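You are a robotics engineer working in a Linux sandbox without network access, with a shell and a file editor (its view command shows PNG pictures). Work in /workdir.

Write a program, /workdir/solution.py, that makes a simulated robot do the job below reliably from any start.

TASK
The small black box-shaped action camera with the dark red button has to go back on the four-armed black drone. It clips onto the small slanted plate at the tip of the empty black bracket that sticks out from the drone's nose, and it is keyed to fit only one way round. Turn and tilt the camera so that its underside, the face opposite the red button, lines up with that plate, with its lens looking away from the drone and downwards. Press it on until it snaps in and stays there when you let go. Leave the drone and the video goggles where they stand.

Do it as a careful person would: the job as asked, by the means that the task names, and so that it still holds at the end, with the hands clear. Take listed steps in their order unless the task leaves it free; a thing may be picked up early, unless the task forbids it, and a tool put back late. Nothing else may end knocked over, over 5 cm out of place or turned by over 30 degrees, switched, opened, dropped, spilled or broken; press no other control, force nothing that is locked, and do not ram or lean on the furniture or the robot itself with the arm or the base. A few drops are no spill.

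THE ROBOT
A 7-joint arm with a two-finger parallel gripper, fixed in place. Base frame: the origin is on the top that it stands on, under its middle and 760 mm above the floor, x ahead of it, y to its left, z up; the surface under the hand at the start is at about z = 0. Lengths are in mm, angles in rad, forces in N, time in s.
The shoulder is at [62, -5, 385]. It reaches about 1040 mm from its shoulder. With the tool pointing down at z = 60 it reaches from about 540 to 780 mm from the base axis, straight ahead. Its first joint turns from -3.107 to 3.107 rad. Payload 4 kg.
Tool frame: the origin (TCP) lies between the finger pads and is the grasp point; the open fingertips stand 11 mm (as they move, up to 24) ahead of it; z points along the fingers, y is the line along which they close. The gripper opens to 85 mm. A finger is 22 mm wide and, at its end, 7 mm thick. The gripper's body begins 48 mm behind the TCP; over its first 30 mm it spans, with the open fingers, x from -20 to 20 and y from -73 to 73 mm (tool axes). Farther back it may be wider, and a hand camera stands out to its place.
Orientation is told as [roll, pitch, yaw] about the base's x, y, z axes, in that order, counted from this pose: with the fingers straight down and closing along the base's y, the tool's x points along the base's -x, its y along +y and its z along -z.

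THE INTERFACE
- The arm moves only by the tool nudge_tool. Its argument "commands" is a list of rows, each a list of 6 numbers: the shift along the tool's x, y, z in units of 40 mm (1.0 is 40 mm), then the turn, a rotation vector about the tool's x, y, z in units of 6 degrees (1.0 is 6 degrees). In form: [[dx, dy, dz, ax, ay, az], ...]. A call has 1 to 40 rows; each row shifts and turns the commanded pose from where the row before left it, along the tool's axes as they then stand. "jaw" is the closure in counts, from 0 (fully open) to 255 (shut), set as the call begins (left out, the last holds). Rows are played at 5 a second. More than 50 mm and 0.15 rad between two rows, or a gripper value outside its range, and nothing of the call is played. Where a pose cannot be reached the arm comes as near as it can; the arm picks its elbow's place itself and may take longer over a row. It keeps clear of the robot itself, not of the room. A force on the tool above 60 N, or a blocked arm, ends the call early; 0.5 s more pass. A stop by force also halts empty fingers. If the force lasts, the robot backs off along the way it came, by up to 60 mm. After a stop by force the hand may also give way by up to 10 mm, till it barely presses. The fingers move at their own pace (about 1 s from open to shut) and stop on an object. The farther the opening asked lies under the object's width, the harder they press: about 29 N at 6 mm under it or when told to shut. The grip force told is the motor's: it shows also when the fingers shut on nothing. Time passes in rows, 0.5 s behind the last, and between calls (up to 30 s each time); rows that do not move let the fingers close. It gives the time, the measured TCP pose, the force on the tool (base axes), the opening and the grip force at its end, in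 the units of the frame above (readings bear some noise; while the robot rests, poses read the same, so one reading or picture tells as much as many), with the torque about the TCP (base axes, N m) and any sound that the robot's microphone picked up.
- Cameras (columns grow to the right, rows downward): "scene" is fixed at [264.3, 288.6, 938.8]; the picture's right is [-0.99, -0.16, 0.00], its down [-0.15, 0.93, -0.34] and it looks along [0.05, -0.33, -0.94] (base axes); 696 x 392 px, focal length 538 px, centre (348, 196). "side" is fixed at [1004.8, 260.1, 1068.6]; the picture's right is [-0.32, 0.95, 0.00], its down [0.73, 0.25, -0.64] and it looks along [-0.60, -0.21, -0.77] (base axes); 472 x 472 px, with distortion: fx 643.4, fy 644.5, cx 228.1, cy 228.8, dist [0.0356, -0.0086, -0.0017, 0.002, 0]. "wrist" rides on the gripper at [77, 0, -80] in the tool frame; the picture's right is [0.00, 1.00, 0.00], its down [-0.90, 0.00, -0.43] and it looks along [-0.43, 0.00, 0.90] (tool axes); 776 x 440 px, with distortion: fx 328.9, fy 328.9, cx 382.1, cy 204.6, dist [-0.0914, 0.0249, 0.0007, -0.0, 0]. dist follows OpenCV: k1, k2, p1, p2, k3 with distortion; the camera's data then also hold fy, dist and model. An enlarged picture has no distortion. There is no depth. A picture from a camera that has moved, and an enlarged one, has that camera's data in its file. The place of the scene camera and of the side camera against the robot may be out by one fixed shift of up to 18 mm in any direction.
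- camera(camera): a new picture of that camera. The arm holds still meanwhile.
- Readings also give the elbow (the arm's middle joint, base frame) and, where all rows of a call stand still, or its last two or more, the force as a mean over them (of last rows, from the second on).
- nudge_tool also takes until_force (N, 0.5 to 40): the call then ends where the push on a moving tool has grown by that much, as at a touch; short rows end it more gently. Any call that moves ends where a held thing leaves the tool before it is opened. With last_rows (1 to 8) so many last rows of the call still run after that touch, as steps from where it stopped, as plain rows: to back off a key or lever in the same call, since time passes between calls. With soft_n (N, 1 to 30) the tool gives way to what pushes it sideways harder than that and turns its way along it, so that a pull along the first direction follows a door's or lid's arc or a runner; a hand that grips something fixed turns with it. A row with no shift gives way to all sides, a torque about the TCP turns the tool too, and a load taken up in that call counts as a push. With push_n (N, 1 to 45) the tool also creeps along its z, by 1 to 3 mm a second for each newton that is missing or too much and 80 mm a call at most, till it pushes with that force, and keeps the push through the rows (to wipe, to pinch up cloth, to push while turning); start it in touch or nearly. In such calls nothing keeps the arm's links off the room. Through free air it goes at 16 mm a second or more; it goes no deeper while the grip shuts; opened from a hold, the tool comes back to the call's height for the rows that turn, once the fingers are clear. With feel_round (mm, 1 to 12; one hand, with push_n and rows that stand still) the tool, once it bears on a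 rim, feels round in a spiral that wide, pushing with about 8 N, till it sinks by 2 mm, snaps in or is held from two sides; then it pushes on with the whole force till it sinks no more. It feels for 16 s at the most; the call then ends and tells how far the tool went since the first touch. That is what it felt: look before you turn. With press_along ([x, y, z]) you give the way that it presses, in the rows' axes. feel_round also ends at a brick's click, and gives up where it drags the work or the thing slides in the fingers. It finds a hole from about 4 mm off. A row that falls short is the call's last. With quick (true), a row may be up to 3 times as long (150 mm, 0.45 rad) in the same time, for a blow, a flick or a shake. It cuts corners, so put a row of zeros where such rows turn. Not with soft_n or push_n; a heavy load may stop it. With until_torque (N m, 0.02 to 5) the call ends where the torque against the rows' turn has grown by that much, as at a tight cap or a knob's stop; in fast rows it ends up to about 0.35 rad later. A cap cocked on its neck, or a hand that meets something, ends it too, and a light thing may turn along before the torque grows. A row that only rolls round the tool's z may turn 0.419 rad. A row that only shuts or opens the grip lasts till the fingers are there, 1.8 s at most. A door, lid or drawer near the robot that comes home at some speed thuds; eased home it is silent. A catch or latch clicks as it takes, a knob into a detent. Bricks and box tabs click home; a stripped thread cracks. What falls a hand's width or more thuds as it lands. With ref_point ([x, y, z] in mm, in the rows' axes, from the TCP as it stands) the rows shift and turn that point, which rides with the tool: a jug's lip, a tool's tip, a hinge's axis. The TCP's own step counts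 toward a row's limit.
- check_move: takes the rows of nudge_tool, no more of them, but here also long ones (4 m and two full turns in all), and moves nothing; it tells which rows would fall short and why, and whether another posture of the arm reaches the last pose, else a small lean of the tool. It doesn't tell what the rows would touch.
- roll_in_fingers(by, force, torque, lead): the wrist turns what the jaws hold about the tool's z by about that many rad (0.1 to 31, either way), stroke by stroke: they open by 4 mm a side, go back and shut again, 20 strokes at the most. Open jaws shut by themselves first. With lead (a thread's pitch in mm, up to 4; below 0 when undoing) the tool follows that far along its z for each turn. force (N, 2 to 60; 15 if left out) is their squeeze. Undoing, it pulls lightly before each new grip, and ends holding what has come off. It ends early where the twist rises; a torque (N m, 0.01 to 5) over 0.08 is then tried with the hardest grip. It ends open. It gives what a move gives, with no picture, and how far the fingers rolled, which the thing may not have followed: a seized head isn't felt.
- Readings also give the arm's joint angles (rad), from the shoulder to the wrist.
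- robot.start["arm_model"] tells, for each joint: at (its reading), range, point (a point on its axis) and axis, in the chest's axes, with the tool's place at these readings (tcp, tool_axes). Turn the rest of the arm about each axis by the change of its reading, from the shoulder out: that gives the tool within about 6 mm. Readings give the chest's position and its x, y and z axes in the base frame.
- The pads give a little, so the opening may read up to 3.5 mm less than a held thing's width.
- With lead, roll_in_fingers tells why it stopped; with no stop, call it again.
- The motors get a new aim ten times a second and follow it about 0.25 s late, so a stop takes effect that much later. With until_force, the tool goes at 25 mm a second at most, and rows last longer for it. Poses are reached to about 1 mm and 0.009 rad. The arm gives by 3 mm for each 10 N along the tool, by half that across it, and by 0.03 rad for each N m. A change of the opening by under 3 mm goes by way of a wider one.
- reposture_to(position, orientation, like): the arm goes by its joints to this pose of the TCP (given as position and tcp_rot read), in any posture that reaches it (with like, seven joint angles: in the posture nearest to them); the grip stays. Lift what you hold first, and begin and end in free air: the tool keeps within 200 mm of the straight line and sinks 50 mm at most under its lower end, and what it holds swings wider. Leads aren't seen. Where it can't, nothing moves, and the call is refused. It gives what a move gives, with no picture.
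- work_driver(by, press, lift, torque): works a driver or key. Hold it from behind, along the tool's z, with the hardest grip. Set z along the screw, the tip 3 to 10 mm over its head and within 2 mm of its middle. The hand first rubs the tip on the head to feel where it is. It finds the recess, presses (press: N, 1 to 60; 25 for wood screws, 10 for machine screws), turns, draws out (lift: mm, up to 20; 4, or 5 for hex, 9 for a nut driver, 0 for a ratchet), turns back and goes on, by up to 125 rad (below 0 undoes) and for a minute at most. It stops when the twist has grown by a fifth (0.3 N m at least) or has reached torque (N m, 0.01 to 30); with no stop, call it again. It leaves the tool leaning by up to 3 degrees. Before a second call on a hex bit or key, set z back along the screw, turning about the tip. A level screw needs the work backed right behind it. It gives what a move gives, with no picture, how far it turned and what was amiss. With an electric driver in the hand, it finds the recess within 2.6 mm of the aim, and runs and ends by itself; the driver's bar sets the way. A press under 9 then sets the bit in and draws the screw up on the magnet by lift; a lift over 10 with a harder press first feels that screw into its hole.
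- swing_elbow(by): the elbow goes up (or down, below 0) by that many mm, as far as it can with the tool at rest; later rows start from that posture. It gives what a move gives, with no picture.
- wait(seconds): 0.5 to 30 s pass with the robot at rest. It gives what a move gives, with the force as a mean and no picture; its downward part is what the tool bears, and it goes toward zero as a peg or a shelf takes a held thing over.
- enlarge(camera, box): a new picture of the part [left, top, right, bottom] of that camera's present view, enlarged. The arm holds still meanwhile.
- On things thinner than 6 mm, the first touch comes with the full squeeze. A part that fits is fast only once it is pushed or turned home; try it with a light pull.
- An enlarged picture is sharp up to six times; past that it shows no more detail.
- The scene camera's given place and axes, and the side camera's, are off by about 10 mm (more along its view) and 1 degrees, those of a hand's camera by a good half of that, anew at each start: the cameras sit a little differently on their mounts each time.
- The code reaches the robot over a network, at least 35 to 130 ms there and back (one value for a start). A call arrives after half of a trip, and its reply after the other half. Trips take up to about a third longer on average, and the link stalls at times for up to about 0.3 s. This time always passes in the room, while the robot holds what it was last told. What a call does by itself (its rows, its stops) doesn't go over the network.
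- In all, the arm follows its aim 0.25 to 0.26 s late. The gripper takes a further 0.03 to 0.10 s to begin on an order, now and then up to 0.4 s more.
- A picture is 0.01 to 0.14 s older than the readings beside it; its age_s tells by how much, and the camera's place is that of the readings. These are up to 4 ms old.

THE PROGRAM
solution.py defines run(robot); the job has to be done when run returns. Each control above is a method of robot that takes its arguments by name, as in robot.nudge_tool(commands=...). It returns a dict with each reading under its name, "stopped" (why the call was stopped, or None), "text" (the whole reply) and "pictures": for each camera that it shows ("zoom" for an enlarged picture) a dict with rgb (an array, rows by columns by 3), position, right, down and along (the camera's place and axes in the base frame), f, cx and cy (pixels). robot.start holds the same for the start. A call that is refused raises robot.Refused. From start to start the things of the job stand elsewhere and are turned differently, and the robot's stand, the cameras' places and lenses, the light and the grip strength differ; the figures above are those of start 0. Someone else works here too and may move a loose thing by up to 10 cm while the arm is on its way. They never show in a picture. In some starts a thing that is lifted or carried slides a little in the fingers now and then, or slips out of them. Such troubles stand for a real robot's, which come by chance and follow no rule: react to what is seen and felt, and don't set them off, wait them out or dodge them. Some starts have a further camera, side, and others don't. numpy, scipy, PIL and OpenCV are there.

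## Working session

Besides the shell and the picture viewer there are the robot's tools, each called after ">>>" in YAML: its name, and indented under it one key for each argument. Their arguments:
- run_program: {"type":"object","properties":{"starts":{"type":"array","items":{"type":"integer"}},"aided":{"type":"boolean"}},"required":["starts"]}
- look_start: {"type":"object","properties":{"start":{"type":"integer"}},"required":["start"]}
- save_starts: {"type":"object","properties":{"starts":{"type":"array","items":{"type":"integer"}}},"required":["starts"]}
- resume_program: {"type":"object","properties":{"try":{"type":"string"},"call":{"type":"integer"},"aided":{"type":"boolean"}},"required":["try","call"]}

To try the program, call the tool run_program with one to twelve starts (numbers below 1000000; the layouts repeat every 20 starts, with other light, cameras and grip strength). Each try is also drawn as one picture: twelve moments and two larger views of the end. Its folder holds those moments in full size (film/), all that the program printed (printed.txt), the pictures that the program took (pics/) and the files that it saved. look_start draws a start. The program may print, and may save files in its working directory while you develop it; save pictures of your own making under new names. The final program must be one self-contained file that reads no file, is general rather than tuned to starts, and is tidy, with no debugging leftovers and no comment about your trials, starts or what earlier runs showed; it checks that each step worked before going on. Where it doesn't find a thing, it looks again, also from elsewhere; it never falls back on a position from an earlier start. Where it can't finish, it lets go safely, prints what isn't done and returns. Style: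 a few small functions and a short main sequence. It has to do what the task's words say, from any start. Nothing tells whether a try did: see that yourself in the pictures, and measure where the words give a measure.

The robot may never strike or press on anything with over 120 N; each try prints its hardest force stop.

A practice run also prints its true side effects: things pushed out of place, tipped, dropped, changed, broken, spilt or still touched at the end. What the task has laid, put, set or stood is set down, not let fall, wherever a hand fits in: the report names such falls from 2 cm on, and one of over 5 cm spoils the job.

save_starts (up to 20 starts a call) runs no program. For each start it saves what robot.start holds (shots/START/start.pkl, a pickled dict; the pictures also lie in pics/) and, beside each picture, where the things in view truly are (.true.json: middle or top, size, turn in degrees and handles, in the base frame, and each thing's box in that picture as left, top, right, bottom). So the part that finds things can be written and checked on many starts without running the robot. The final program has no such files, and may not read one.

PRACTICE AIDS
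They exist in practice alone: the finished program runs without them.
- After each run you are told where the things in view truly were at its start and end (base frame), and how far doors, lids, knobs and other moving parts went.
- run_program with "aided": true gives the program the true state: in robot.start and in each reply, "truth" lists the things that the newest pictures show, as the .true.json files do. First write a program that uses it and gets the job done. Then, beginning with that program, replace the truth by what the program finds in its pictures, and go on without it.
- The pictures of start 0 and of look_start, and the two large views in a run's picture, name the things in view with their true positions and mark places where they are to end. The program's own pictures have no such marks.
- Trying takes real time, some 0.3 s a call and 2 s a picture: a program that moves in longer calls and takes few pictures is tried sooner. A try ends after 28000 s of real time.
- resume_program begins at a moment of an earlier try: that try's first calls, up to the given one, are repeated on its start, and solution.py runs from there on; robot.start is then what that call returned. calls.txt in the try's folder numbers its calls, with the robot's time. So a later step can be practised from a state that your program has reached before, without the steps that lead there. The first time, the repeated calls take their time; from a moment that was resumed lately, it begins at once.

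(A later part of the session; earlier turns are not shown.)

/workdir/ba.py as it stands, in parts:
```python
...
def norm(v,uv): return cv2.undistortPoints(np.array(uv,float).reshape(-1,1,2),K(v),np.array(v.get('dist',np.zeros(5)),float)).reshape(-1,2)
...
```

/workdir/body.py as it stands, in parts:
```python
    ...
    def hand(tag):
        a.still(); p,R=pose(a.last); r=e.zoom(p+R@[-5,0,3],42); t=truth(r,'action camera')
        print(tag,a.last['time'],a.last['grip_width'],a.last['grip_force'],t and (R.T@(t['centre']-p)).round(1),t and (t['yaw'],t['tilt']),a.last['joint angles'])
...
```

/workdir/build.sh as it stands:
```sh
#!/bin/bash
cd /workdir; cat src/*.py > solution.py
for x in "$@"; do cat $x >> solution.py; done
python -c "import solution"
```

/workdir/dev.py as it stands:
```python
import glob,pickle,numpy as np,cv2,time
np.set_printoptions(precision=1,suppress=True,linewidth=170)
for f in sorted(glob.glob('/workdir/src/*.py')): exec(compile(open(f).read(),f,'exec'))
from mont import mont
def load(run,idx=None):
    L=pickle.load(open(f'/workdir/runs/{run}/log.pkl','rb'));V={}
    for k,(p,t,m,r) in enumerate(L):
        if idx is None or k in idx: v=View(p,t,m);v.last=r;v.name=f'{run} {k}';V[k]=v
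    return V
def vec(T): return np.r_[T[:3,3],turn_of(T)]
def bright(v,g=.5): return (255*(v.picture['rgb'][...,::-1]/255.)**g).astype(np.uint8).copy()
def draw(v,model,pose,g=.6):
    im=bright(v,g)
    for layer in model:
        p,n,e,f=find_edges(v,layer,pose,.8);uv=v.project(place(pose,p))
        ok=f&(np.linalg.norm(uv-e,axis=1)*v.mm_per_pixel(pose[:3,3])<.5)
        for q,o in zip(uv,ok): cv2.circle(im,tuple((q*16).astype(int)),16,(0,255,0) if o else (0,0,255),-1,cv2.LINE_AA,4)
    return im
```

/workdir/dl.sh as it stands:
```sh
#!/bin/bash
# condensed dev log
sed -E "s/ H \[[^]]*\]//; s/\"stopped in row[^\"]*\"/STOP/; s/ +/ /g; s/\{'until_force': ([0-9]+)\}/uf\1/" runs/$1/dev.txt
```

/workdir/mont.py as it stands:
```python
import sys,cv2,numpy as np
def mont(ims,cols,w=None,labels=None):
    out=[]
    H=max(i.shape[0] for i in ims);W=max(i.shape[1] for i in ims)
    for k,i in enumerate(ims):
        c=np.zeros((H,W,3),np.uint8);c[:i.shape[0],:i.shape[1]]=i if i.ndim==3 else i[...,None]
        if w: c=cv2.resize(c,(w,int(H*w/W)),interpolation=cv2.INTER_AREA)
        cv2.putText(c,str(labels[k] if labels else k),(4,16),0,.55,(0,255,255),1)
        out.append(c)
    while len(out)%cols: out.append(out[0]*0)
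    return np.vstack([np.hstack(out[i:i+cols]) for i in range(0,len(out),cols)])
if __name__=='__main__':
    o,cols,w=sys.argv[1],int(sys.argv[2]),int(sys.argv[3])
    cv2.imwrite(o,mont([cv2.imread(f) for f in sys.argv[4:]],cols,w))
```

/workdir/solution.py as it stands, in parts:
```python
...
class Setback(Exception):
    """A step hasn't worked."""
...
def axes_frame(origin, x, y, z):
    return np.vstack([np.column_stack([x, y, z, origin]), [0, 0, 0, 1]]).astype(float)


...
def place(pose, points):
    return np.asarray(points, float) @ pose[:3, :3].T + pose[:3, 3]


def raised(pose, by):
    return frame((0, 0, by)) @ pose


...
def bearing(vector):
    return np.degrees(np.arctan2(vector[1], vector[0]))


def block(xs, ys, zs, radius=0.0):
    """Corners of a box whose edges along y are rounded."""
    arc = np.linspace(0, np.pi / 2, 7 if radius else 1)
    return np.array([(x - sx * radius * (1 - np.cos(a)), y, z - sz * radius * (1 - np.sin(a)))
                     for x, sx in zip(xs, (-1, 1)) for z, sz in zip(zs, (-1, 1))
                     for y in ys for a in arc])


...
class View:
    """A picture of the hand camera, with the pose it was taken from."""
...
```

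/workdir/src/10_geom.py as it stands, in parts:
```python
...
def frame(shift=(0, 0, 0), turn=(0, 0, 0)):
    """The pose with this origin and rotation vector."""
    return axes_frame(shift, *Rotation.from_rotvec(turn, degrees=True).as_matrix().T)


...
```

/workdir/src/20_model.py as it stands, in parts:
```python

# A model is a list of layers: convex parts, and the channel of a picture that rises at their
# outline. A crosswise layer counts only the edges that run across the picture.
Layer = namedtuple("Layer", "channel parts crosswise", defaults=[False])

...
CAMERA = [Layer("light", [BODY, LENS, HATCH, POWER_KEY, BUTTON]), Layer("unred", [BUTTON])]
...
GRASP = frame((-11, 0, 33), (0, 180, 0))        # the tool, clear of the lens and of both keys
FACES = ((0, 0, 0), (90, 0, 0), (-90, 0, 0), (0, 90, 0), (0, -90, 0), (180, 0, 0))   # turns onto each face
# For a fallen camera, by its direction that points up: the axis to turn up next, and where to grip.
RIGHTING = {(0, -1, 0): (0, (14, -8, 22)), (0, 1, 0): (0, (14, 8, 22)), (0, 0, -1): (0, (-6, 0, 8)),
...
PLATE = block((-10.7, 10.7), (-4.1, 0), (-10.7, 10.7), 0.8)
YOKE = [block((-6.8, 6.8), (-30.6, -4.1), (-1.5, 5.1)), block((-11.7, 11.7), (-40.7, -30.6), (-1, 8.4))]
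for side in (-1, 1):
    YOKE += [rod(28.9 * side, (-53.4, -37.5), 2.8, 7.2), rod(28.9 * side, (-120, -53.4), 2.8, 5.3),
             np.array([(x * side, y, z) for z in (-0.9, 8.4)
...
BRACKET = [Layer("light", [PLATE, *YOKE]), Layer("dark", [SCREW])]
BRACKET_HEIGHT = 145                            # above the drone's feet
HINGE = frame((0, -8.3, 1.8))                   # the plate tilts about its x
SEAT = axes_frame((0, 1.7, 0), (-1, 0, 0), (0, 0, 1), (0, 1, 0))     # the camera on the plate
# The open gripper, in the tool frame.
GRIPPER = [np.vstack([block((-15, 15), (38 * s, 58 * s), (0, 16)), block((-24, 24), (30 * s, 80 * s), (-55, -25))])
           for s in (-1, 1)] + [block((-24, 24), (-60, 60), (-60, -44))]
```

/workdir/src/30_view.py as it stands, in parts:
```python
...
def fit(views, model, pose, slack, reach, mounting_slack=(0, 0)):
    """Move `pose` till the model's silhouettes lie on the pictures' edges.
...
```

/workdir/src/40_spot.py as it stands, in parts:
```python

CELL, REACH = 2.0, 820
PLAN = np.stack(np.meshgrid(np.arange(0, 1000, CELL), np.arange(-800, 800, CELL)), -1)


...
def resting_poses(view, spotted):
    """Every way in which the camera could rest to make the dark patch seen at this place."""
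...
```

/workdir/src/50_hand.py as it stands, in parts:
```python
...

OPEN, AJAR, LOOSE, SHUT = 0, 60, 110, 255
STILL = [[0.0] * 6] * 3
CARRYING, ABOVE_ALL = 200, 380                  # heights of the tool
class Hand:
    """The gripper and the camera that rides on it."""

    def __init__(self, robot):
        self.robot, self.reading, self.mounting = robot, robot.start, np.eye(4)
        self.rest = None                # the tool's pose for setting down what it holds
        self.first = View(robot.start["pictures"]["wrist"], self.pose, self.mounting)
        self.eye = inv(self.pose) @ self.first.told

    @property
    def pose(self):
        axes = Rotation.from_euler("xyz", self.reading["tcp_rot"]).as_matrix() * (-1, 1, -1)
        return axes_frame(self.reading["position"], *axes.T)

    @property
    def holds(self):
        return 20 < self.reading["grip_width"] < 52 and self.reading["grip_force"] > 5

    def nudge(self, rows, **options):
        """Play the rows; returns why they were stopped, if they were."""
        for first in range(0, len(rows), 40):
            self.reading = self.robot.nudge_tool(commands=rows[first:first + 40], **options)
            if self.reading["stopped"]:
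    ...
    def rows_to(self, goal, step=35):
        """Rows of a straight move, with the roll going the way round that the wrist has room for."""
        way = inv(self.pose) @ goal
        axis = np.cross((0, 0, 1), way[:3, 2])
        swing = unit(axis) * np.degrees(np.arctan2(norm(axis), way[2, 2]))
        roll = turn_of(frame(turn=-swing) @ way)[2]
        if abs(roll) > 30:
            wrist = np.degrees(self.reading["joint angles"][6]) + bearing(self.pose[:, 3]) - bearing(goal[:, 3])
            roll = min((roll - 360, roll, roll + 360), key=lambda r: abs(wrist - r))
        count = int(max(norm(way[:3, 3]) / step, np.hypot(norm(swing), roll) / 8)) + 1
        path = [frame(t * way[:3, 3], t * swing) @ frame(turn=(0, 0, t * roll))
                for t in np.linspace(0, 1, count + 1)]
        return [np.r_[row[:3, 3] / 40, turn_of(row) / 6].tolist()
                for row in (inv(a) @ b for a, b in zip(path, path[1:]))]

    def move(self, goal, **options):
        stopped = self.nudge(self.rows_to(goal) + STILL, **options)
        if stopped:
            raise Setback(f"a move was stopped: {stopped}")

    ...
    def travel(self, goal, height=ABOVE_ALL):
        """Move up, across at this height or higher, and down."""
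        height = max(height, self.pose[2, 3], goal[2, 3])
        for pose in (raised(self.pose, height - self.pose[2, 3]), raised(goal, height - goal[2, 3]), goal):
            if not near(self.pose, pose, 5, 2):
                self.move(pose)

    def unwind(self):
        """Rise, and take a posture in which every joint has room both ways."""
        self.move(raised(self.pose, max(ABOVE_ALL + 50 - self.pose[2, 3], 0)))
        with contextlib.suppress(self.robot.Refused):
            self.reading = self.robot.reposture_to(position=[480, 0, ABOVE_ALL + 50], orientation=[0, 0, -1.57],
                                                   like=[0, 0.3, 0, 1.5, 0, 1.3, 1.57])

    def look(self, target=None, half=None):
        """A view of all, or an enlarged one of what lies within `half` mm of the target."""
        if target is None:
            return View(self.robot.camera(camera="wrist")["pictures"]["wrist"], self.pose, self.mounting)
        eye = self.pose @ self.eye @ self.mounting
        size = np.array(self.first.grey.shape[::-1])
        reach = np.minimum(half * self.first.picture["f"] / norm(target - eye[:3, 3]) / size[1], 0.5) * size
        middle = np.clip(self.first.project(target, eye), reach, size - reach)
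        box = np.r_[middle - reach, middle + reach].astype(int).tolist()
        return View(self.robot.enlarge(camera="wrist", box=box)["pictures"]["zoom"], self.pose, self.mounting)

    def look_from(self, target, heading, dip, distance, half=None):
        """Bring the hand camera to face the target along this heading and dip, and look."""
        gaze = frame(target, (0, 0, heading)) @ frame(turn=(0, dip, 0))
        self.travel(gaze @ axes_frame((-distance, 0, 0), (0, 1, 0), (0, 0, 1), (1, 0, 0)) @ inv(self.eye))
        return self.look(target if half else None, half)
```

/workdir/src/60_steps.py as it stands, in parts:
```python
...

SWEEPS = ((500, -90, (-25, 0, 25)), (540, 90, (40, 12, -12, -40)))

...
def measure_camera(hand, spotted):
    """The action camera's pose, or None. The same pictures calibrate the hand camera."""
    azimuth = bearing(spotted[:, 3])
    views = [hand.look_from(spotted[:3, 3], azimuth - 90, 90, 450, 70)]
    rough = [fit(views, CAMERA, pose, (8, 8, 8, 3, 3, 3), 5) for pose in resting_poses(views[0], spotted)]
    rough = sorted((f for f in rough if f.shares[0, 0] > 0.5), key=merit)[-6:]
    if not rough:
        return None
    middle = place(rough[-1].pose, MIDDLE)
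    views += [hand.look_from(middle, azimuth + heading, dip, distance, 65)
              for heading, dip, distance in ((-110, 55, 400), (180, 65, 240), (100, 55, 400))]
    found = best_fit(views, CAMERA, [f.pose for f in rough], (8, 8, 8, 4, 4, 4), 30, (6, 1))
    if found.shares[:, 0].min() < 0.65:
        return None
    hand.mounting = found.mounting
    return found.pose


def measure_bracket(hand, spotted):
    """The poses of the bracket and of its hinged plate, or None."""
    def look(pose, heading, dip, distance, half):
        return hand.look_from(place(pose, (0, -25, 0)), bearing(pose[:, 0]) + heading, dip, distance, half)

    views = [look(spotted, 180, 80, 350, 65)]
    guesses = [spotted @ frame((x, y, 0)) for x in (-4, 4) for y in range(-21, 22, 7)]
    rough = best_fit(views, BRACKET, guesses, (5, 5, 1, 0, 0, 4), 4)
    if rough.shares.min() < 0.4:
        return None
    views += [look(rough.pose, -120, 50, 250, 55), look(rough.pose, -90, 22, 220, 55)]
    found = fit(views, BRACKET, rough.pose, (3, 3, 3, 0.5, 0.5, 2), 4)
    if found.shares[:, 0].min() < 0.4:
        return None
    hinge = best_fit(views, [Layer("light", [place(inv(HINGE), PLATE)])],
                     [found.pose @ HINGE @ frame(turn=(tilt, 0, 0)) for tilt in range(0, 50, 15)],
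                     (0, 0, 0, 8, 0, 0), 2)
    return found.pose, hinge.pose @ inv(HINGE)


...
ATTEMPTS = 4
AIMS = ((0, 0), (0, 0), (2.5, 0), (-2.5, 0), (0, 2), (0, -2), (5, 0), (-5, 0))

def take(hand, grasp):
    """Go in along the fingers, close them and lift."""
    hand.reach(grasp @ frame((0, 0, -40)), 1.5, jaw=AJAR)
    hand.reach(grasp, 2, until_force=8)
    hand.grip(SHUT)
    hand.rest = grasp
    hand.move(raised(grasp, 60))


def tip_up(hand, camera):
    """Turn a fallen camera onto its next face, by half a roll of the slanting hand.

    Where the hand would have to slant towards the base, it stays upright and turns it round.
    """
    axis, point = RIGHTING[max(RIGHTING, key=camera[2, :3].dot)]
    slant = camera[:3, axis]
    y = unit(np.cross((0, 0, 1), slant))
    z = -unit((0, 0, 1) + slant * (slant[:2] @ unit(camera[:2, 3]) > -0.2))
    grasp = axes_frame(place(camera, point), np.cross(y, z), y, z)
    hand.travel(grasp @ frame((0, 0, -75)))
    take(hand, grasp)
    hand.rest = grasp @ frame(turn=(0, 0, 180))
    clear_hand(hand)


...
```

>>> resume_program:
  try: "015_start46"
  call: 3

```text
start 46: the program ran to its end; ended at 417 s after 194 calls; force stops 0; side effects: none; picture: runs/026_start46/film.png
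truly, at the start (base frame, mm): camera tilt mount middle [557.0, -110.0, 145.0], turned to -0.0 degrees (shut 0.0, open 45.0); drone bind button middle [506.0, -272.0, 204.0], slid to -0.0 (shut 0.0, open 1.0); gps mast middle [555.0, -426.0, 290.0], turned to -0.0 degrees (shut 0.0, open 80.0); quadcopter drone middle [553.0, -323.0, 134.0], turned 180.0 degrees; drone safety button middle [555.0, -452.0, 302.0], slid to -0.0 (shut 0.0, open 1.0); outer telemetry antenna middle [498.0, -443.0, 212.0], turned to 0.0 degrees (shut 0.0, open 90.0); inner telemetry antenna middle [519.0, -442.0, 212.0], turned to 0.0 degrees (shut 0.0, open 90.0); goggles channel down button middle [580.0, -181.0, 83.0], slid to -0.0 (shut 0.0, open 1.0); transmitter arm switch middle [410.0, -208.0, 60.0], turned to -22.0 degrees (shut -22.0, open 22.0); goggles band down button middle [595.0, -178.0, 83.0], slid to -0.0 (shut 0.0, open 1.0); transmitter mode switch middle [421.0, -194.0, 61.0], turned to -22.0 degrees (shut -22.0, open 22.0); front right motor middle [327.0, -87.0, 210.0], turned to -0.0 degrees (shut 0.0, open 360.0); transmitter volume knob middle [399.0, -196.0, 56.0], turned to 0.0 degrees (shut 0.0, open 240.0); throttle stick middle [430.0, -142.0, 68.0], turned to -25.0 degrees (shut -25.0, open 25.0); goggles antenna middle [671.0, -168.0, 125.0], turned -170.0 degrees; yaw gimbal middle [427.0, -151.0, 52.0], turned to 0.0 degrees (shut 0.0, open 25.0)
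truly, at the end (base frame, mm): camera tilt mount middle [557.0, -110.0, 145.0], turned to -0.0 degrees (shut 0.0, open 45.0); camera record button middle [577.0, -59.0, 146.0], slid to -0.0 (shut 0.0, open 1.0); action camera middle [557.0, -81.0, 142.0], turned 180.0 degrees; camera power button middle [523.0, -81.0, 146.0], slid to -0.0 (shut 0.0, open 1.0); goggles top strap middle [602.0, -3.0, 41.0]; second goggles side strap middle [511.0, 2.0, 17.0]; front right motor middle [327.0, -87.0, 210.0], turned to 0.0 degrees (shut 0.0, open 360.0); goggles head pad middle [590.0, 47.0, 4.0], turned -171.0 degrees; front left motor middle [787.0, -88.0, 210.0], turned to 0.0 degrees (shut 0.0, open 360.0); goggles antenna middle [671.0, -168.0, 125.0], turned -170.0 degrees; video goggles middle [615.0, -107.0, 43.0], turned -170.0 degrees; first goggles side strap middle [674.0, 34.0, 18.0]; goggles menu button middle [614.0, -175.0, 83.0], slid to -0.0 (shut 0.0, open 1.0); goggles band up button middle [626.0, -173.0, 83.0], slid to -0.0 (shut 0.0, open 1.0); goggles channel up button middle [637.0, -170.0, 83.0], slid to -0.0 (shut 0.0, open 1.0); goggles power button middle [649.0, -168.0, 83.0], slid to -0.0 (shut 0.0, open 1.0)
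truly, parts that move: camera tilt mount turns from 0 (shut) to 45 (open) degrees: -0 at the start, -0 to -0 on the way, -0 at the end; drone bind button slides from 0 (shut) to 1 (open) mm: -0 at the start, -0 to -0 on the way, -0 at the end; gps mast turns from 0 (shut) to 80 (open) degrees: -0 at the start, -0 to -0 on the way, -0 at the end; drone safety button slides from 0 (shut) to 1 (open) mm: -0 at the start, -0 to -0 on the way, -0 at the end; outer telemetry antenna turns from 0 (shut) to 90 (open) degrees: 0 at the start, 0 to 0 on the way, -0 at the end; inner telemetry antenna turns from 0 (shut) to 90 (open) degrees: 0 at the start, 0 to 0 on the way, -0 at the end; goggles channel down button slides from 0 (shut) to 1 (open) mm: -0 at the start, -0 to -0 on the way, -0 at the end; transmitter arm switch turns from -22 (shut) to 22 (open) degrees: -22 at the start, -22 to -22 on the way, -22 at the end
Setback: the camera doesn't snap in.
The camera is on the drone.
```

```bash
cd /workdir && ./dl.sh 026_start46 | grep -v -E "^[0-9.]+ (fit|reach|nudge 5 uf8|spot)" | cut -c1-130 | head -34
```

```text
58.2 best [3, 4, 5, 6] [348.9 179. -0.6 -0.2 0.1 -0.4] [[98, 96], [92, 98], [93, 94], [95, 97]]
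81.7 best [10] [ 556.6 -105.1 145.7 0. 0. -0.3] [[83, 100]]
105.0 best [13] [ 555.3 -278.5 145.1 0. 0. 179.7] [[44, 12]]
111.6 nudge 40 {} [604.9, -234.1, 391.4] F [0.1, 0.4, 0.0] w 85.3 ['out of reach, approached as far as the arm can: row 20 (row 20
111.6 short [ 658.5 -221.3 392.6 -93.4 -138.2 -12.9] [ 7.6 -54.5 3.2 -2.7 -9.9 138.9] [-0.445, 1.007, -0.087, 0.298, 0.017, 2.049,
112.8 nudge 21 {} [611.8, -231.9, 390.9] F [-1.2, 0.4, -0.7] w 85.3 ['out of reach, approached as far as the arm can: row 3 (row 3
112.8 short [ 658.5 -221.3 392.2 -93.4 -138.2 -12.9] [ 7. -47.3 3.2 -1.4 -8.1 119.7] [-0.45, 1.023, -0.124, 0.265, 0.03, 2.056, 0.
112.8 best [14] [ 627.1 -247.2 145.1 0. 0. 112.9] [[6, 22]]
116.6 nudge 26 {} [617.8, -208.0, 390.0] F [0.0, -0.4, 0.7] w 85.3 ['out of reach, approached as far as the arm can: row 7 (row 7:
116.6 short [ 642. -152.2 392.2 -5.9 -164.4 -1. ] [ 18.9 -57.4 7.4 2.5 -8.4 -127.3] [-0.379, 1.002, -0.019, 0.309, -0.021, 2.035, 
118.2 nudge 19 {} [621.6, -194.0, 389.6] F [1.0, 0.0, 0.7] w 85.3 ['out of reach, approached as far as the arm can: row 5 (row 5: 
118.2 short [ 642. -152.2 392.2 -5.9 -164.4 -1. ] [ 16.1 -43.1 7. 0.5 -6.1 -95.5] [-0.333, 1.009, 0.051, 0.293, -0.056, 2.053, -1.
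118.2 best [15] [ 643.6 -188.8 145. 0. 0. 177.4] [[9, 20]]
120.5 nudge 4 {} [620.2, -192.6, 397.1] F [0.3, -0.3, -0.1] w 85.3 ['out of reach, approached as far as the arm can: row 1 (row 1:
120.5 short [ 621.6 -194. 414.8 124.5 -122.4 -17.2] [ 0.1 -2.1 17.7 0.4 -0.3 -0.2] [-0.335, 0.997, 0.047, 0.295, -0.059, 2.058, -1
143.2 best [20] [ 556.8 -105.1 145.7 0. 0. -0.4] [[83, 100]]
156.0 best [20, 21, 22] [ 556.3 -113.1 145.5 -0.2 0.1 -0.1] [[61], [79], [75]]
175.2 best [24] [350.8 176.2 60.4 0.2 -0.3 -0.4] [[80, 93]]
175.2 held [ 0.5 -0.1 -0.4] 31.1 42.9
189.6 best [26] [ 560.3 -56.2 141.5 9.6 -122.7 -121.8] [[47, 83]]
189.6 held [-1.3 7.7 9.1] 31.1 42.8
196.1 best [27] [560.9 -83.6 141.9 0.6 127.2 126.5] [[48, 73]]
196.1 held [-0.8 7.3 9.1] 31.1 42.6
206.1 nudge 8 uf8 [574.3, -65.7, 143.8] F [0.8, 4.0, -2.0] w 31.1 []
219.7 fast False [2.46, 0.65, 0.11, 0.15, -0.04, 0.07, 0.33, -0.09, 0.08, 0.13] [573.8, -57.1, 144.3]
221.1 best [28] [557.4 -83.4 135.9 -0. 127.9 126.3] [[61, 71]]
221.1 held [-0.6 7.1 9.1] 31.1 42.9
233.0 nudge 8 uf8 [568.9, -65.7, 137.4] F [-0.4, 2.4, -0.6] w 31.1 []
246.6 fast False [2.48, 0.55, 0.06, 0.0, 0.03, 0.1, -0.12, -0.18, -0.12, -0.29] [569.2, -56.9, 137.1]
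262.1 nudge 26 uf4 [337.6, 177.8, 46.7] F [0.4, 0.7, -0.5] w 31.1 [STOP]
311.7 best [32, 33, 34, 35] [346.7 178.4 -0.8 -0.1 0.1 -0.3] [[99, 98], [91, 96], [89, 94], [95, 95]]
335.4 best [39] [ 556.5 -105. 145.7 0. 0. 0.1] [[82, 100]]
348.2 best [39, 40, 41] [ 556. -113.2 145.5 -0. 0.2 0.2] [[57], [79], [75]]
367.7 best [43] [345.8 175. 58.9 0.1 0.3 -0.1] [[78, 93]]
```

```bash
cd /workdir && ./dl.sh 026_start46 | grep -E "fit \[(10|20|39),"; cat > t10.py <<'E'
from dev import *
V=load('026_start46',[10,11,12])
r=frame((556.6,-105.1,145.7),(0,0,-.3))
f=fit([V[10],V[11],V[12]],BRACKET,r,(3,3,3,.5,.5,2),4);print(vec(f.pose),f.shares)
for k in V: print(vec(V[k].tool),V[k].last['joint angles'],V[k].picture.get('age_s'))
cv2.imwrite('view/a.png',np.hstack([cv2.resize(draw(V[k],BRACKET,f.pose),(640,363)) for k in (11,12)]))
E
python t10.py
```

```text
94.5 fit [10, 11, 12] [ 556.1 -104.8 144.4 -0.4 0. -0.2] [[78, 75], [89, 100], [37, 20]]
156.0 fit [20, 21, 22] [ 556.3 -104.8 143.7 -0.4 0.1 -0.1] [[76, 62], [90, 100], [86, 80]]
348.2 fit [39, 40, 41] [ 556. -104.9 143.7 -0.4 0.2 0.2] [[78, 75], [89, 100], [86, 80]]
[ 556.1 -104.8  144.4   -0.4    0.    -0.2] [[0.8 0.8]
 [0.9 1. ]
 [0.4 0.2]]
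[ 561.2 -133.5  391.7  178.3   -0.5   24.1] [0.192, 0.382, 0.726, 1.552, -0.421, 1.082, 0.621] 0.047
[588.4 -72.1 280.  148.7  85.5 -18.9] [0.257, 0.75, 0.513, 1.265, -0.106, 1.29, 1.229] 0.025
[555.4 -38.2 219.7 102.4 102.1 -40. ] [0.651, 0.866, 0.545, 1.574, 0.377, 1.011, 1.091] 0.023
```

View /workdir/view/a.png

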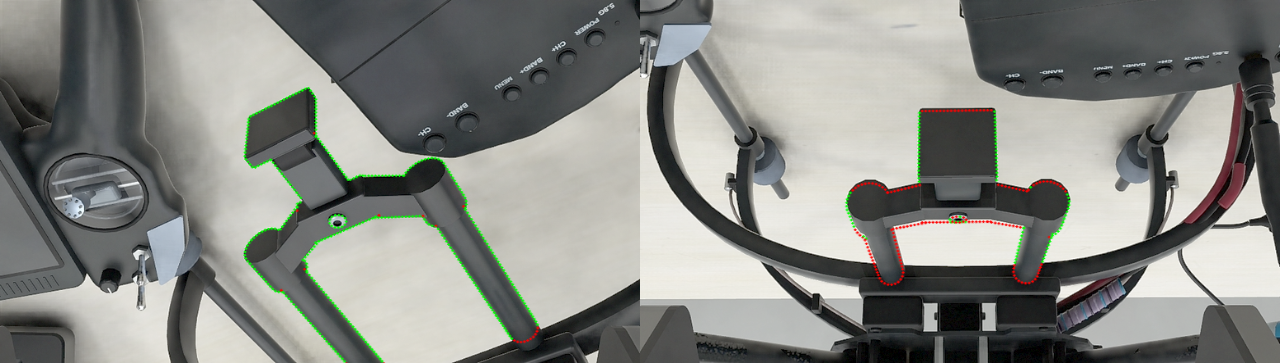

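```bash
cd /workdir && cat > t10.py <<'E'
from dev import *
V=load('019_start40',range(0,15))
for ks,cs in (((0,1,2),(3,4,5,6)),((7,8,9,10),(11,12,13,14))):
    sp={3:(880,-412),4:(590,52),5:(420,-388),6:(474,-92),11:(584,42),12:(376,-556),13:(850,-440),14:(312,-38)}
    for k in cs:
        r=[fit([V[k]],CAMERA,p,(8,8,8,3,3,3),5) for p in resting_poses(V[k],frame((*sp[k],22)))]
        print(k,max([f.shares[0,0] for f in r],default=0).round(2),end='; ')
print()
E
python t10.py; for r in 023_start40 024_start40 025_start40 020_start40; do ./dl.sh $r | grep -E "^[0-9.]+ fit \[(3|10|17|24)\] " | awk '{k=$3; v=$(NF-1); gsub(/[^0-9]/,"",v); if(v+0>m[k]) m[k]=v+0} END{for(k in m) printf "%s:%d ",k,m[k]; print ""}'; done; grep -h -E "^[0-9.]+ best \[[0-9]+\] .*14[4-7]\.[0-9]? +0\. +0\. " runs/01[3-5]*/dev.txt | sed -E 's/.*\[\[/[[/' | sort | uniq -c | sort -k2 | head -12
```

```text
[3]:96 [17]:97 [10]:97 
[3]:93 [17]:96 [24]:96 [10]:92 
[3]:86 [17]:98 [10]:97 
[3]:86 [17]:86 [24]:86 [10]:86 
      3 [[79, 100]]
      5 [[81, 100]]
      3 [[82, 100]]
      5 [[83, 100]]
      7 [[84, 100]]Traceback (most recent call last):
  File "/workdir/t10.py", line 7, in <module>
    print(k,max([f.shares[0,0] for f in r],default=0).round(2),end='; ')
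            ^^^^^^^^^^^^^^^^^^^^^^^^^^^^^^^^^^^^^^^^^^^^^^^
AttributeError: 'int' object has no attribute 'round'
```

```bash
cd /workdir && sed -i 's/default=0).round(2)/default=np.float64(0)).round(2)/' t10.py && python t10.py; grep -h -E "^[0-9.]+ fit \[3\] " runs/01[3-5]*/dev.txt | sed -E 's/.*\[\[/[[/' | sort | uniq -c | sort -k2 | head -8
```

```text
3 0.0; 4 0.15; 5 0.14; 6 0.2; 11 0.1; 12 0.0; 13 0.0; 14 0.18; 
      2 [[97, 100]]
      2 [[97, 96]]
      4 [[97, 98]]
      9 [[98, 100]]
      1 [[98, 96]]
      1 [[98, 98]]
      1 [[99, 98]]
```

```bash
cd /workdir && python - <<'E'
p='src/60_steps.py';s=open(p).read()
s=s.replace("if rough.shares.min() < 0.4:\n        return None","if rough.shares.min() < 0.6:\n        return None")
s=s.replace("if found.shares[:, 0].min() < 0.4:","if found.shares[:, 0].mean() < 0.5:")
s=s.replace("if found.shares[:, 0].min() < 0.65:","if found.shares[:, 0].min() < 0.6:")
s=s.replace("SWEEPS = ((500, -90, (-25, 0, 25)), (540, 90, (40, 12, -12, -40)))",
"# Each sweep: the radius looked at, the hand camera's heading against the azimuth, and the azimuths.\nSWEEPS = ((500, -90, (-25, 0, 25)), (540, 90, (40, 12, -12, -40)))")
s=s.replace("AIMS = ((0, 0), (0, 0), (2.5, 0), (-2.5, 0), (0, 2), (0, -2), (5, 0), (-5, 0))",
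"AIMS = ((0, 0), (0, 0), (2.5, 0), (-2.5, 0), (0, 2), (0, -2), (5, 0), (-5, 0))      # across the plate")
s=s.replace('''    hand.rest = grasp
    hand.move(raised(grasp, 60))
''','''    hand.rest = grasp
    hand.move(raised(grasp, 60))
    if not hand.holds:
        raise Setback("the camera isn't in the fingers")
''')
s=s.replace('''    """Go in along the fingers, close them and lift."""''','''    """Go in along the fingers, close them on the camera and lift it."""''')
s=s.replace('''    Where the hand would have to slant towards the base, it stays upright and turns it round.
''','''    The hand can't slant towards the base: then it stays upright, and only turns the camera round.
''')
open(p,'w').write(s)
p='src/20_model.py';s=open(p).read()
s=s.replace('''YOKE = [block((-6.8, 6.8), (-30.6, -4.1), (-1.5, 5.1)), block((-11.7, 11.7), (-40.7, -30.6), (-1, 8.4))]
''','''YOKE = [block((-6.8, 6.8), (-30.6, -4.1), (-1.5, 5.1)),
        block((-11.7, 11.7), (-40.7, -30.6), (-1, 8.4))]
''')
s=s.replace('''GRIPPER = [np.vstack([block((-15, 15), (38 * s, 58 * s), (0, 16)), block((-24, 24), (30 * s, 80 * s), (-55, -25))])
           for s in (-1, 1)] + [block((-24, 24), (-60, 60), (-60, -44))]
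''','''FINGER = np.vstack([block((-15, 15), (38, 58), (0, 16)), block((-24, 24), (30, 80), (-55, -25))])
GRIPPER = [FINGER, FINGER * (1, -1, 1), block((-24, 24), (-60, 60), (-60, -44))]
''')
s=s.replace('''FACES = ((0, 0, 0), (90, 0, 0), (-90, 0, 0), (0, 90, 0), (0, -90, 0), (180, 0, 0))   # turns onto each face
''','''
# The turns that rest the camera on each of its faces.
FACES = ((0, 0, 0), (90, 0, 0), (-90, 0, 0), (0, 90, 0), (0, -90, 0), (180, 0, 0))
''')
open(p,'w').write(s)
p='src/50_hand.py';s=open(p).read()
s=s.replace('''        self.move(raised(self.pose, max(ABOVE_ALL + 50 - self.pose[2, 3], 0)))
        with contextlib.suppress(self.robot.Refused):
            self.reading = self.robot.reposture_to(position=[480, 0, ABOVE_ALL + 50], orientation=[0, 0, -1.57],
                                                   like=[0, 0.3, 0, 1.5, 0, 1.3, 1.57])
''','''        height = ABOVE_ALL + 50
        self.move(raised(self.pose, max(height - self.pose[2, 3], 0)))
        with contextlib.suppress(self.robot.Refused):
            self.reading = self.robot.reposture_to(position=[480, 0, height], orientation=[0, 0, -1.57],
                                                   like=[0, 0.3, 0, 1.5, 0, 1.3, 1.57])
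''')
s=s.replace("OPEN, AJAR, LOOSE, SHUT = 0, 60, 110, 255\n","OPEN, AJAR, LOOSE, SHUT = 0, 60, 110, 255       # closures of the jaw\n")
s=s.replace('''            wrist = np.degrees(self.reading["joint angles"][6]) + bearing(self.pose[:, 3]) - bearing(goal[:, 3])
''','''            sweep = bearing(goal[:, 3]) - bearing(self.pose[:, 3])
            wrist = np.degrees(self.reading["joint angles"][6]) - sweep
''')
s=s.replace('''        reach = np.minimum(half * self.first.picture["f"] / norm(target - eye[:3, 3]) / size[1], 0.5) * size
''','''        reach = min(half * self.first.picture["f"] / norm(target - eye[:3, 3]) / size[1], 0.5) * size
''')
s=s.replace('''        return View(self.robot.enlarge(camera="wrist", box=box)["pictures"]["zoom"], self.pose, self.mounting)
''','''        zoom = self.robot.enlarge(camera="wrist", box=box)["pictures"]["zoom"]
        return View(zoom, self.pose, self.mounting)
''')
s=s.replace('''        self.travel(gaze @ axes_frame((-distance, 0, 0), (0, 1, 0), (0, 0, 1), (1, 0, 0)) @ inv(self.eye))
''','''        eye = gaze @ axes_frame((-distance, 0, 0), (0, 1, 0), (0, 0, 1), (1, 0, 0))
        self.travel(eye @ inv(self.eye))
''')
open(p,'w').write(s)
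p='src/40_spot.py';s=open(p).read()
s=s.replace('''
CELL, REACH = 2.0, 820
''','''

# ---------------------------------------------------------------- spotting things from above

CELL, REACH = 2.0, 820                          # the floor plan's grain, and the radius searched
''').rstrip('\n')+'\n'
open(p,'w').write(s)
E
./build.sh; awk 'length>106{print FILENAME": "FNR": "length}' solution.py; python -m pyflakes solution.py 2>&1 | head; python - <<'E'
import re
s=open('/workdir/solution.py').read()
print(len(s.split('\n')),[m.start() for m in re.finditer(r'\n\n\n\n',s)],[s[m.start()-30:m.end()+20] for m in re.finditer(r'[^\n]\n\n?# -----',s)])
E
sed -n '/spotting things/,/the hand$/p' solution.py
```

```text
solution.py: 370: 107
solution.py: 441: 107
python3.13: No module named pyflakes
596 [10488] ['[:, 2].min()))\n    return poses\n\n# -------------------------']
# ---------------------------------------------------------------- spotting things from above

CELL, REACH = 2.0, 820                          # the floor plan's grain, and the radius searched
PLAN = np.stack(np.meshgrid(np.arange(0, 1000, CELL), np.arange(-800, 800, CELL)), -1)


def floor_plan(views, height):
    """The pictures laid onto a level plane and averaged, from 0 for dark to 1 for light."""
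    plans = []
    for view in views:
        shade = np.clip((view.light - 0.3) / 0.3, 0, 1)
        for part in GRIPPER:
            hull = cv2.convexHull(view.project(place(view.tool, part), view.told).astype(np.int32))
            cv2.fillConvexPoly(shade, hull, np.nan)
        plans.append(sample(shade, view.project(np.insert(PLAN, 2, height, axis=-1))))
    return np.ma.masked_invalid(plans).mean(0).filled(0.3).astype(np.float32)


def spot(plan, inside, outside, height, yaws):
    """The likeliest poses of a dark shape on lighter ground, best first."""
    kernel = (outside / outside.sum() - 1.5 * inside / inside.sum()).astype(np.float32)
    middle = (len(kernel) // 2,) * 2
    scores = np.array([cv2.filter2D(plan, -1, cv2.warpAffine(
        kernel, cv2.getRotationMatrix2D(middle, -yaw, 1), kernel.shape)) for yaw in yaws])
    best, poses = scores.max(0) * (norm(PLAN, axis=-1) < REACH), []
    while len(poses) < 4 and best.max() > 0.2:
        i, j = np.unravel_index(best.argmax(), best.shape)
        poses.append(frame((*PLAN[i, j], height), (0, 0, yaws[scores[:, i, j].argmax()])))
        best[norm(PLAN - PLAN[i, j], axis=-1) < 30] = 0
    return poses


def spot_camera(views):
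    radius = CELL * np.hypot(*np.mgrid[-30:31, -30:31])
    plan = ndimage.grey_opening(floor_plan(views, MIDDLE[2]), 13)       # fills in its pale screen
    return spot(plan, radius < 15, (radius > 46) & (radius < 60), MIDDLE[2], [0])


def spot_bracket(views):
    inside = np.zeros((131, 131), np.uint8)
    for part in (PLATE, *YOKE):
        cv2.fillConvexPoly(inside, cv2.convexHull(np.int32(16 * (part[:, :2] / CELL + 65))), 1, shift=4)
    away, deep = (ndimage.distance_transform_edt(inside == k) for k in (0, 1))
    outside = (away > 1) & (away < 5)
    outside[:8] = False                         # the rods run on into the drone
    return spot(floor_plan(views, BRACKET_HEIGHT), deep > 1, outside, BRACKET_HEIGHT, range(0, 360, 4))


def resting_poses(view, spotted):
    """Every way in which the camera could rest to make the dark patch seen at this place."""
    patches, _ = ndimage.label(floor_plan([view], 35) < 0.3)
    beside = patches[norm(PLAN - spotted[:2, 3], axis=-1) < 20]
    if not beside.any():
        return []
    cells = PLAN[patches == np.bincount(beside[beside > 0]).argmax()]
    centre, _, angle = cv2.minAreaRect(cells.astype(np.float32))
    poses = []
    for face, quarter in itertools.product(FACES, range(4)):
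        pose = frame((*centre, 0), (0, 0, angle + 90 * quarter)) @ frame(turn=face) @ inv(frame(MIDDLE))
        poses.append(raised(pose, -place(pose, BODY)[:, 2].min()))
    return poses

# ---------------------------------------------------------------- the hand
```

```bash
cd /workdir && python - <<'E'
import glob
fs=sorted(glob.glob('src/*.py'))
for k,f in enumerate(fs):
    s=open(f).read().strip('\n')+'\n'
    open(f,'w').write(('\n\n' if k else '')+s)
p='src/50_hand.py';s=open(p).read()
s=s.replace('''        count = int(max(norm(way[:3, 3]) / step, np.hypot(norm(swing), roll) / 8)) + 1
''','''        count = int(max(norm(way[:3, 3]) / step, np.hypot(norm(swing), roll) / 8)) + 1
''')
open(p,'w').write(s)
p='src/20_model.py';s=open(p).read()
s=s.replace("\n\n# A model is a list","\n\n# ---------------------------------------------------------------- the things\n\n# A model is a list",1)
open(p,'w').write(s)
E
./build.sh; sed -n '370p;441p' solution.py; sed -n '/finding and measuring/,$p' solution.py
```

```text
        """Move up, across at this height or higher, and down."""
    """The poses of the bracket and of its hinged plate, or None."""
# ---------------------------------------------------------------- finding and measuring

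# Each sweep: the radius looked at, the hand camera's heading against the azimuth, and the azimuths.
SWEEPS = ((500, -90, (-25, 0, 25)), (540, 90, (40, 12, -12, -40)))


def search(hand, name, spotter, measure):
    """Look over the table, from ever other places, till a spotted thing stands a close look."""
    for radius, heading, azimuths in SWEEPS:
        views = [hand.look_from(place(frame(turn=(0, 0, a)), (radius, 0, 0)), a + heading, 90, 520)
                 for a in azimuths]
        for spotted in spotter(views):
            pose = measure(hand, spotted)
            if pose is not None:
                return pose
    raise Setback(f"the {name} wasn't found")


def measure_camera(hand, spotted):
    """The action camera's pose, or None. The same pictures calibrate the hand camera."""
    azimuth = bearing(spotted[:, 3])
    views = [hand.look_from(spotted[:3, 3], azimuth - 90, 90, 450, 70)]
    rough = [fit(views, CAMERA, pose, (8, 8, 8, 3, 3, 3), 5) for pose in resting_poses(views[0], spotted)]
    rough = sorted((f for f in rough if f.shares[0, 0] > 0.5), key=merit)[-6:]
    if not rough:
        return None
    middle = place(rough[-1].pose, MIDDLE)
    views += [hand.look_from(middle, azimuth + heading, dip, distance, 65)
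              for heading, dip, distance in ((-110, 55, 400), (180, 65, 240), (100, 55, 400))]
    found = best_fit(views, CAMERA, [f.pose for f in rough], (8, 8, 8, 4, 4, 4), 30, (6, 1))
    if found.shares[:, 0].min() < 0.6:
        return None
    hand.mounting = found.mounting
    return found.pose


def measure_bracket(hand, spotted):
    """The poses of the bracket and of its hinged plate, or None."""
    def look(pose, heading, dip, distance, half):
        return hand.look_from(place(pose, (0, -25, 0)), bearing(pose[:, 0]) + heading, dip, distance, half)

    views = [look(spotted, 180, 80, 350, 65)]
    guesses = [spotted @ frame((x, y, 0)) for x in (-4, 4) for y in range(-21, 22, 7)]
    rough = best_fit(views, BRACKET, guesses, (5, 5, 1, 0, 0, 4), 4)
    if rough.shares.min() < 0.6:
        return None
    views += [look(rough.pose, -120, 50, 250, 55), look(rough.pose, -90, 22, 220, 55)]
    found = fit(views, BRACKET, rough.pose, (3, 3, 3, 0.5, 0.5, 2), 4)
    if found.shares[:, 0].mean() < 0.5:
        return None
    hinge = best_fit(views, [Layer("light", [place(inv(HINGE), PLATE)])],
                     [found.pose @ HINGE @ frame(turn=(tilt, 0, 0)) for tilt in range(0, 50, 15)],
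                     (0, 0, 0, 8, 0, 0), 2)
    return found.pose, hinge.pose @ inv(HINGE)


def measure_grip(hand):
    """The held camera's pose in the tool frame. It can only slide and turn between the pads."""
    views = [hand.look(place(hand.pose, (5, 0, 12)), 56)]
    slides = [hand.pose @ frame((x, 0, z), (0, turn, 0)) @ inv(GRASP)
              for x in (-6, 0, 6) for z in (0, 8, 16) for turn in (-12, 0, 12, 24, 36)]
    rough = best_fit(views, CAMERA, slides, (6, 0.7, 6, 0.5, 10, 0.5), 5)
    if not hand.holds or (rough.shares < (0.35, 0.25)).any():
        raise Setback("the camera doesn't sit right in the fingers")
    slide = inv(hand.pose) @ fit(views, CAMERA_ENDS, rough.pose, (3, 0, 3, 0, 3, 0), 1.5).pose @ GRASP
    return frame(slide[:3, 3] * (1, 0, 1), turn_of(slide) * (0, 1, 0)) @ inv(GRASP)


# ---------------------------------------------------------------- the steps

ATTEMPTS = 4
AIMS = ((0, 0), (0, 0), (2.5, 0), (-2.5, 0), (0, 2), (0, -2), (5, 0), (-5, 0))      # across the plate


def take(hand, grasp):
    """Go in along the fingers, close them on the camera and lift it."""
    hand.reach(grasp @ frame((0, 0, -40)), 1.5, jaw=AJAR)
    hand.reach(grasp, 2, until_force=8)
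    hand.grip(SHUT)
    hand.rest = grasp
    hand.move(raised(grasp, 60))
    if not hand.holds:
        raise Setback("the camera isn't in the fingers")


def tip_up(hand, camera):
    """Turn a fallen camera onto its next face, by half a roll of the slanting hand.

    The hand can't slant towards the base: then it stays upright, and only turns the camera round.
    """
    axis, point = RIGHTING[max(RIGHTING, key=camera[2, :3].dot)]
    slant = camera[:3, axis]
    y = unit(np.cross((0, 0, 1), slant))
    z = -unit((0, 0, 1) + slant * (slant[:2] @ unit(camera[:2, 3]) > -0.2))
    grasp = axes_frame(place(camera, point), np.cross(y, z), y, z)
    hand.travel(grasp @ frame((0, 0, -75)))
    take(hand, grasp)
    hand.rest = grasp @ frame(turn=(0, 0, 180))
    clear_hand(hand)


def find_standing(hand):
    """Find the camera, and stand it up if it has fallen over."""
    for _ in range(6):
        camera = search(hand, "action camera", spot_camera, measure_camera)
        if camera[2, 2] > 0.9:
            return camera
        tip_up(hand, camera)
    raise Setback("the camera doesn't stand up")


def pick_up(hand, camera):
    """Take the camera from above, after a last look at it."""
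    hand.travel(raised(camera @ GRASP, 75))
    found = fit([hand.look(place(camera, MIDDLE), 55)], CAMERA, camera, (5, 5, 0.3, 0, 0, 5), 5)
    if found.shares.min() < 0.6:
        raise Setback("the camera isn't where it was")
    take(hand, found.pose @ GRASP)
    return measure_grip(hand)


def carry_to(hand, bracket):
    """Bring the camera before the drone's nose, and see that the drone is still there."""
    hand.travel(bracket @ frame((-10, 110, 75), (120, 0, 0)), CARRYING)
    found = fit([hand.look(place(bracket, (0, -25, 0)), 55)], BRACKET, bracket, (3, 3, 0, 0, 0, 2), 3)
    if found.shares[0, 0] < 0.4 or not near(found.pose, bracket, 4, 2):
        raise Setback("the drone isn't where it was")


def is_fast(hand, outward):
    """Pull lightly, and tell whether the pull is held."""
    for _ in range(10):
        hand.move(frame(outward) @ hand.pose)
        if np.dot(hand.reading["mean force"], outward) < -2.5:
            return True
    return False


def press_on(hand, plate, grip):
    """Line the underside up with the plate and press, a little aside each time, till it is fast."""
    def tool_at(gap, aim=(0, 0)):
        return plate @ frame((aim[0], gap, aim[1])) @ SEAT @ inv(grip)

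    hand.move(tool_at(55))
    grip = measure_grip(hand)
    for aim in AIMS:
        hand.move(tool_at(20, aim))
        grip = measure_grip(hand)
        hand.reach(tool_at(12, aim), 1)
        hand.nudge(hand.rows_to(tool_at(-4, aim), step=2), until_force=8)
        if is_fast(hand, plate[:3, 1]):
            return
    raise Setback("the camera doesn't snap in")


def let_go(hand, plate):
    """Open, draw back, and see that the camera stays on the plate."""
    hand.grip(LOOSE)
    hand.move(frame(70 * plate[:3, 1]) @ hand.pose)
    seat = plate @ SEAT
    view = hand.look_from(place(seat, MIDDLE), bearing(-plate[:, 1]), 35, 260, 55)
    if fit([view], CAMERA, seat, (2, 2, 2, 2, 2, 2), 3).shares.min() < 0.35:
        raise Setback("the camera hasn't stayed on the plate")


def clear_hand(hand):
    """Set the camera down where it was taken, if it is held, and go up with open fingers."""
    if hand.holds:
        hand.move(hand.pose @ frame((0, 0, -50)))
        hand.travel(raised(hand.rest, 75), CARRYING)
        hand.nudge(hand.rows_to(raised(hand.rest, -25), step=4), until_force=4)
        hand.grip(AJAR)
    hand.unwind()
    hand.grip(OPEN)


def run(robot):
    hand = Hand(robot)
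    for _ in range(ATTEMPTS):
        try:
            clear_hand(hand)
            camera = find_standing(hand)
            bracket, plate = search(hand, "drone's bracket", spot_bracket, measure_bracket)
            grip = pick_up(hand, camera)
            carry_to(hand, bracket)
            press_on(hand, plate, grip)
            let_go(hand, plate)
            print("The camera is on the drone.")
            return
        except (Setback, robot.Refused) as setback:
            print(f"Setback: {setback}.")
    with contextlib.suppress(Setback, robot.Refused):
        clear_hand(hand)
    print("Not done: the camera isn't on the drone.")
```

```bash
cd /workdir && python - <<'E'
p='src/50_hand.py';s=open(p).read()
s=s.replace('''    @property
    def holds(self):''','''    @property
    def force(self):
        return np.array(self.reading.get("mean force", self.reading["wrist_force"]))

    @property
    def holds(self):''')
open(p,'w').write(s)
p='src/60_steps.py';s=open(p).read()
s=s.replace('np.dot(hand.reading["mean force"], outward)','hand.force @ outward')
s=s.replace('''        return hand.look_from(place(pose, (0, -25, 0)), bearing(pose[:, 0]) + heading, dip, distance, half)
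''','''        return hand.look_from(place(pose, NECK), bearing(pose[:, 0]) + heading, dip, distance, half)
''').replace("place(bracket, (0, -25, 0))","place(bracket, NECK)")
open(p,'w').write(s)
p='src/20_model.py';s=open(p).read()
s=s.replace("HINGE = frame(","NECK = (0, -25, 0)                              # the point to look at\nHINGE = frame(")
open(p,'w').write(s)
E
./build.sh; awk 'length>106{print FNR": "$0}' solution.py; cp solution.py old/final_v4.py; md5sum solution.py
```

```text
377:         for pose in (raised(self.pose, height - self.pose[2, 3]), raised(goal, height - goal[2, 3]), goal):
86610f1c15039a85cd5089586d199f26  solution.py
```

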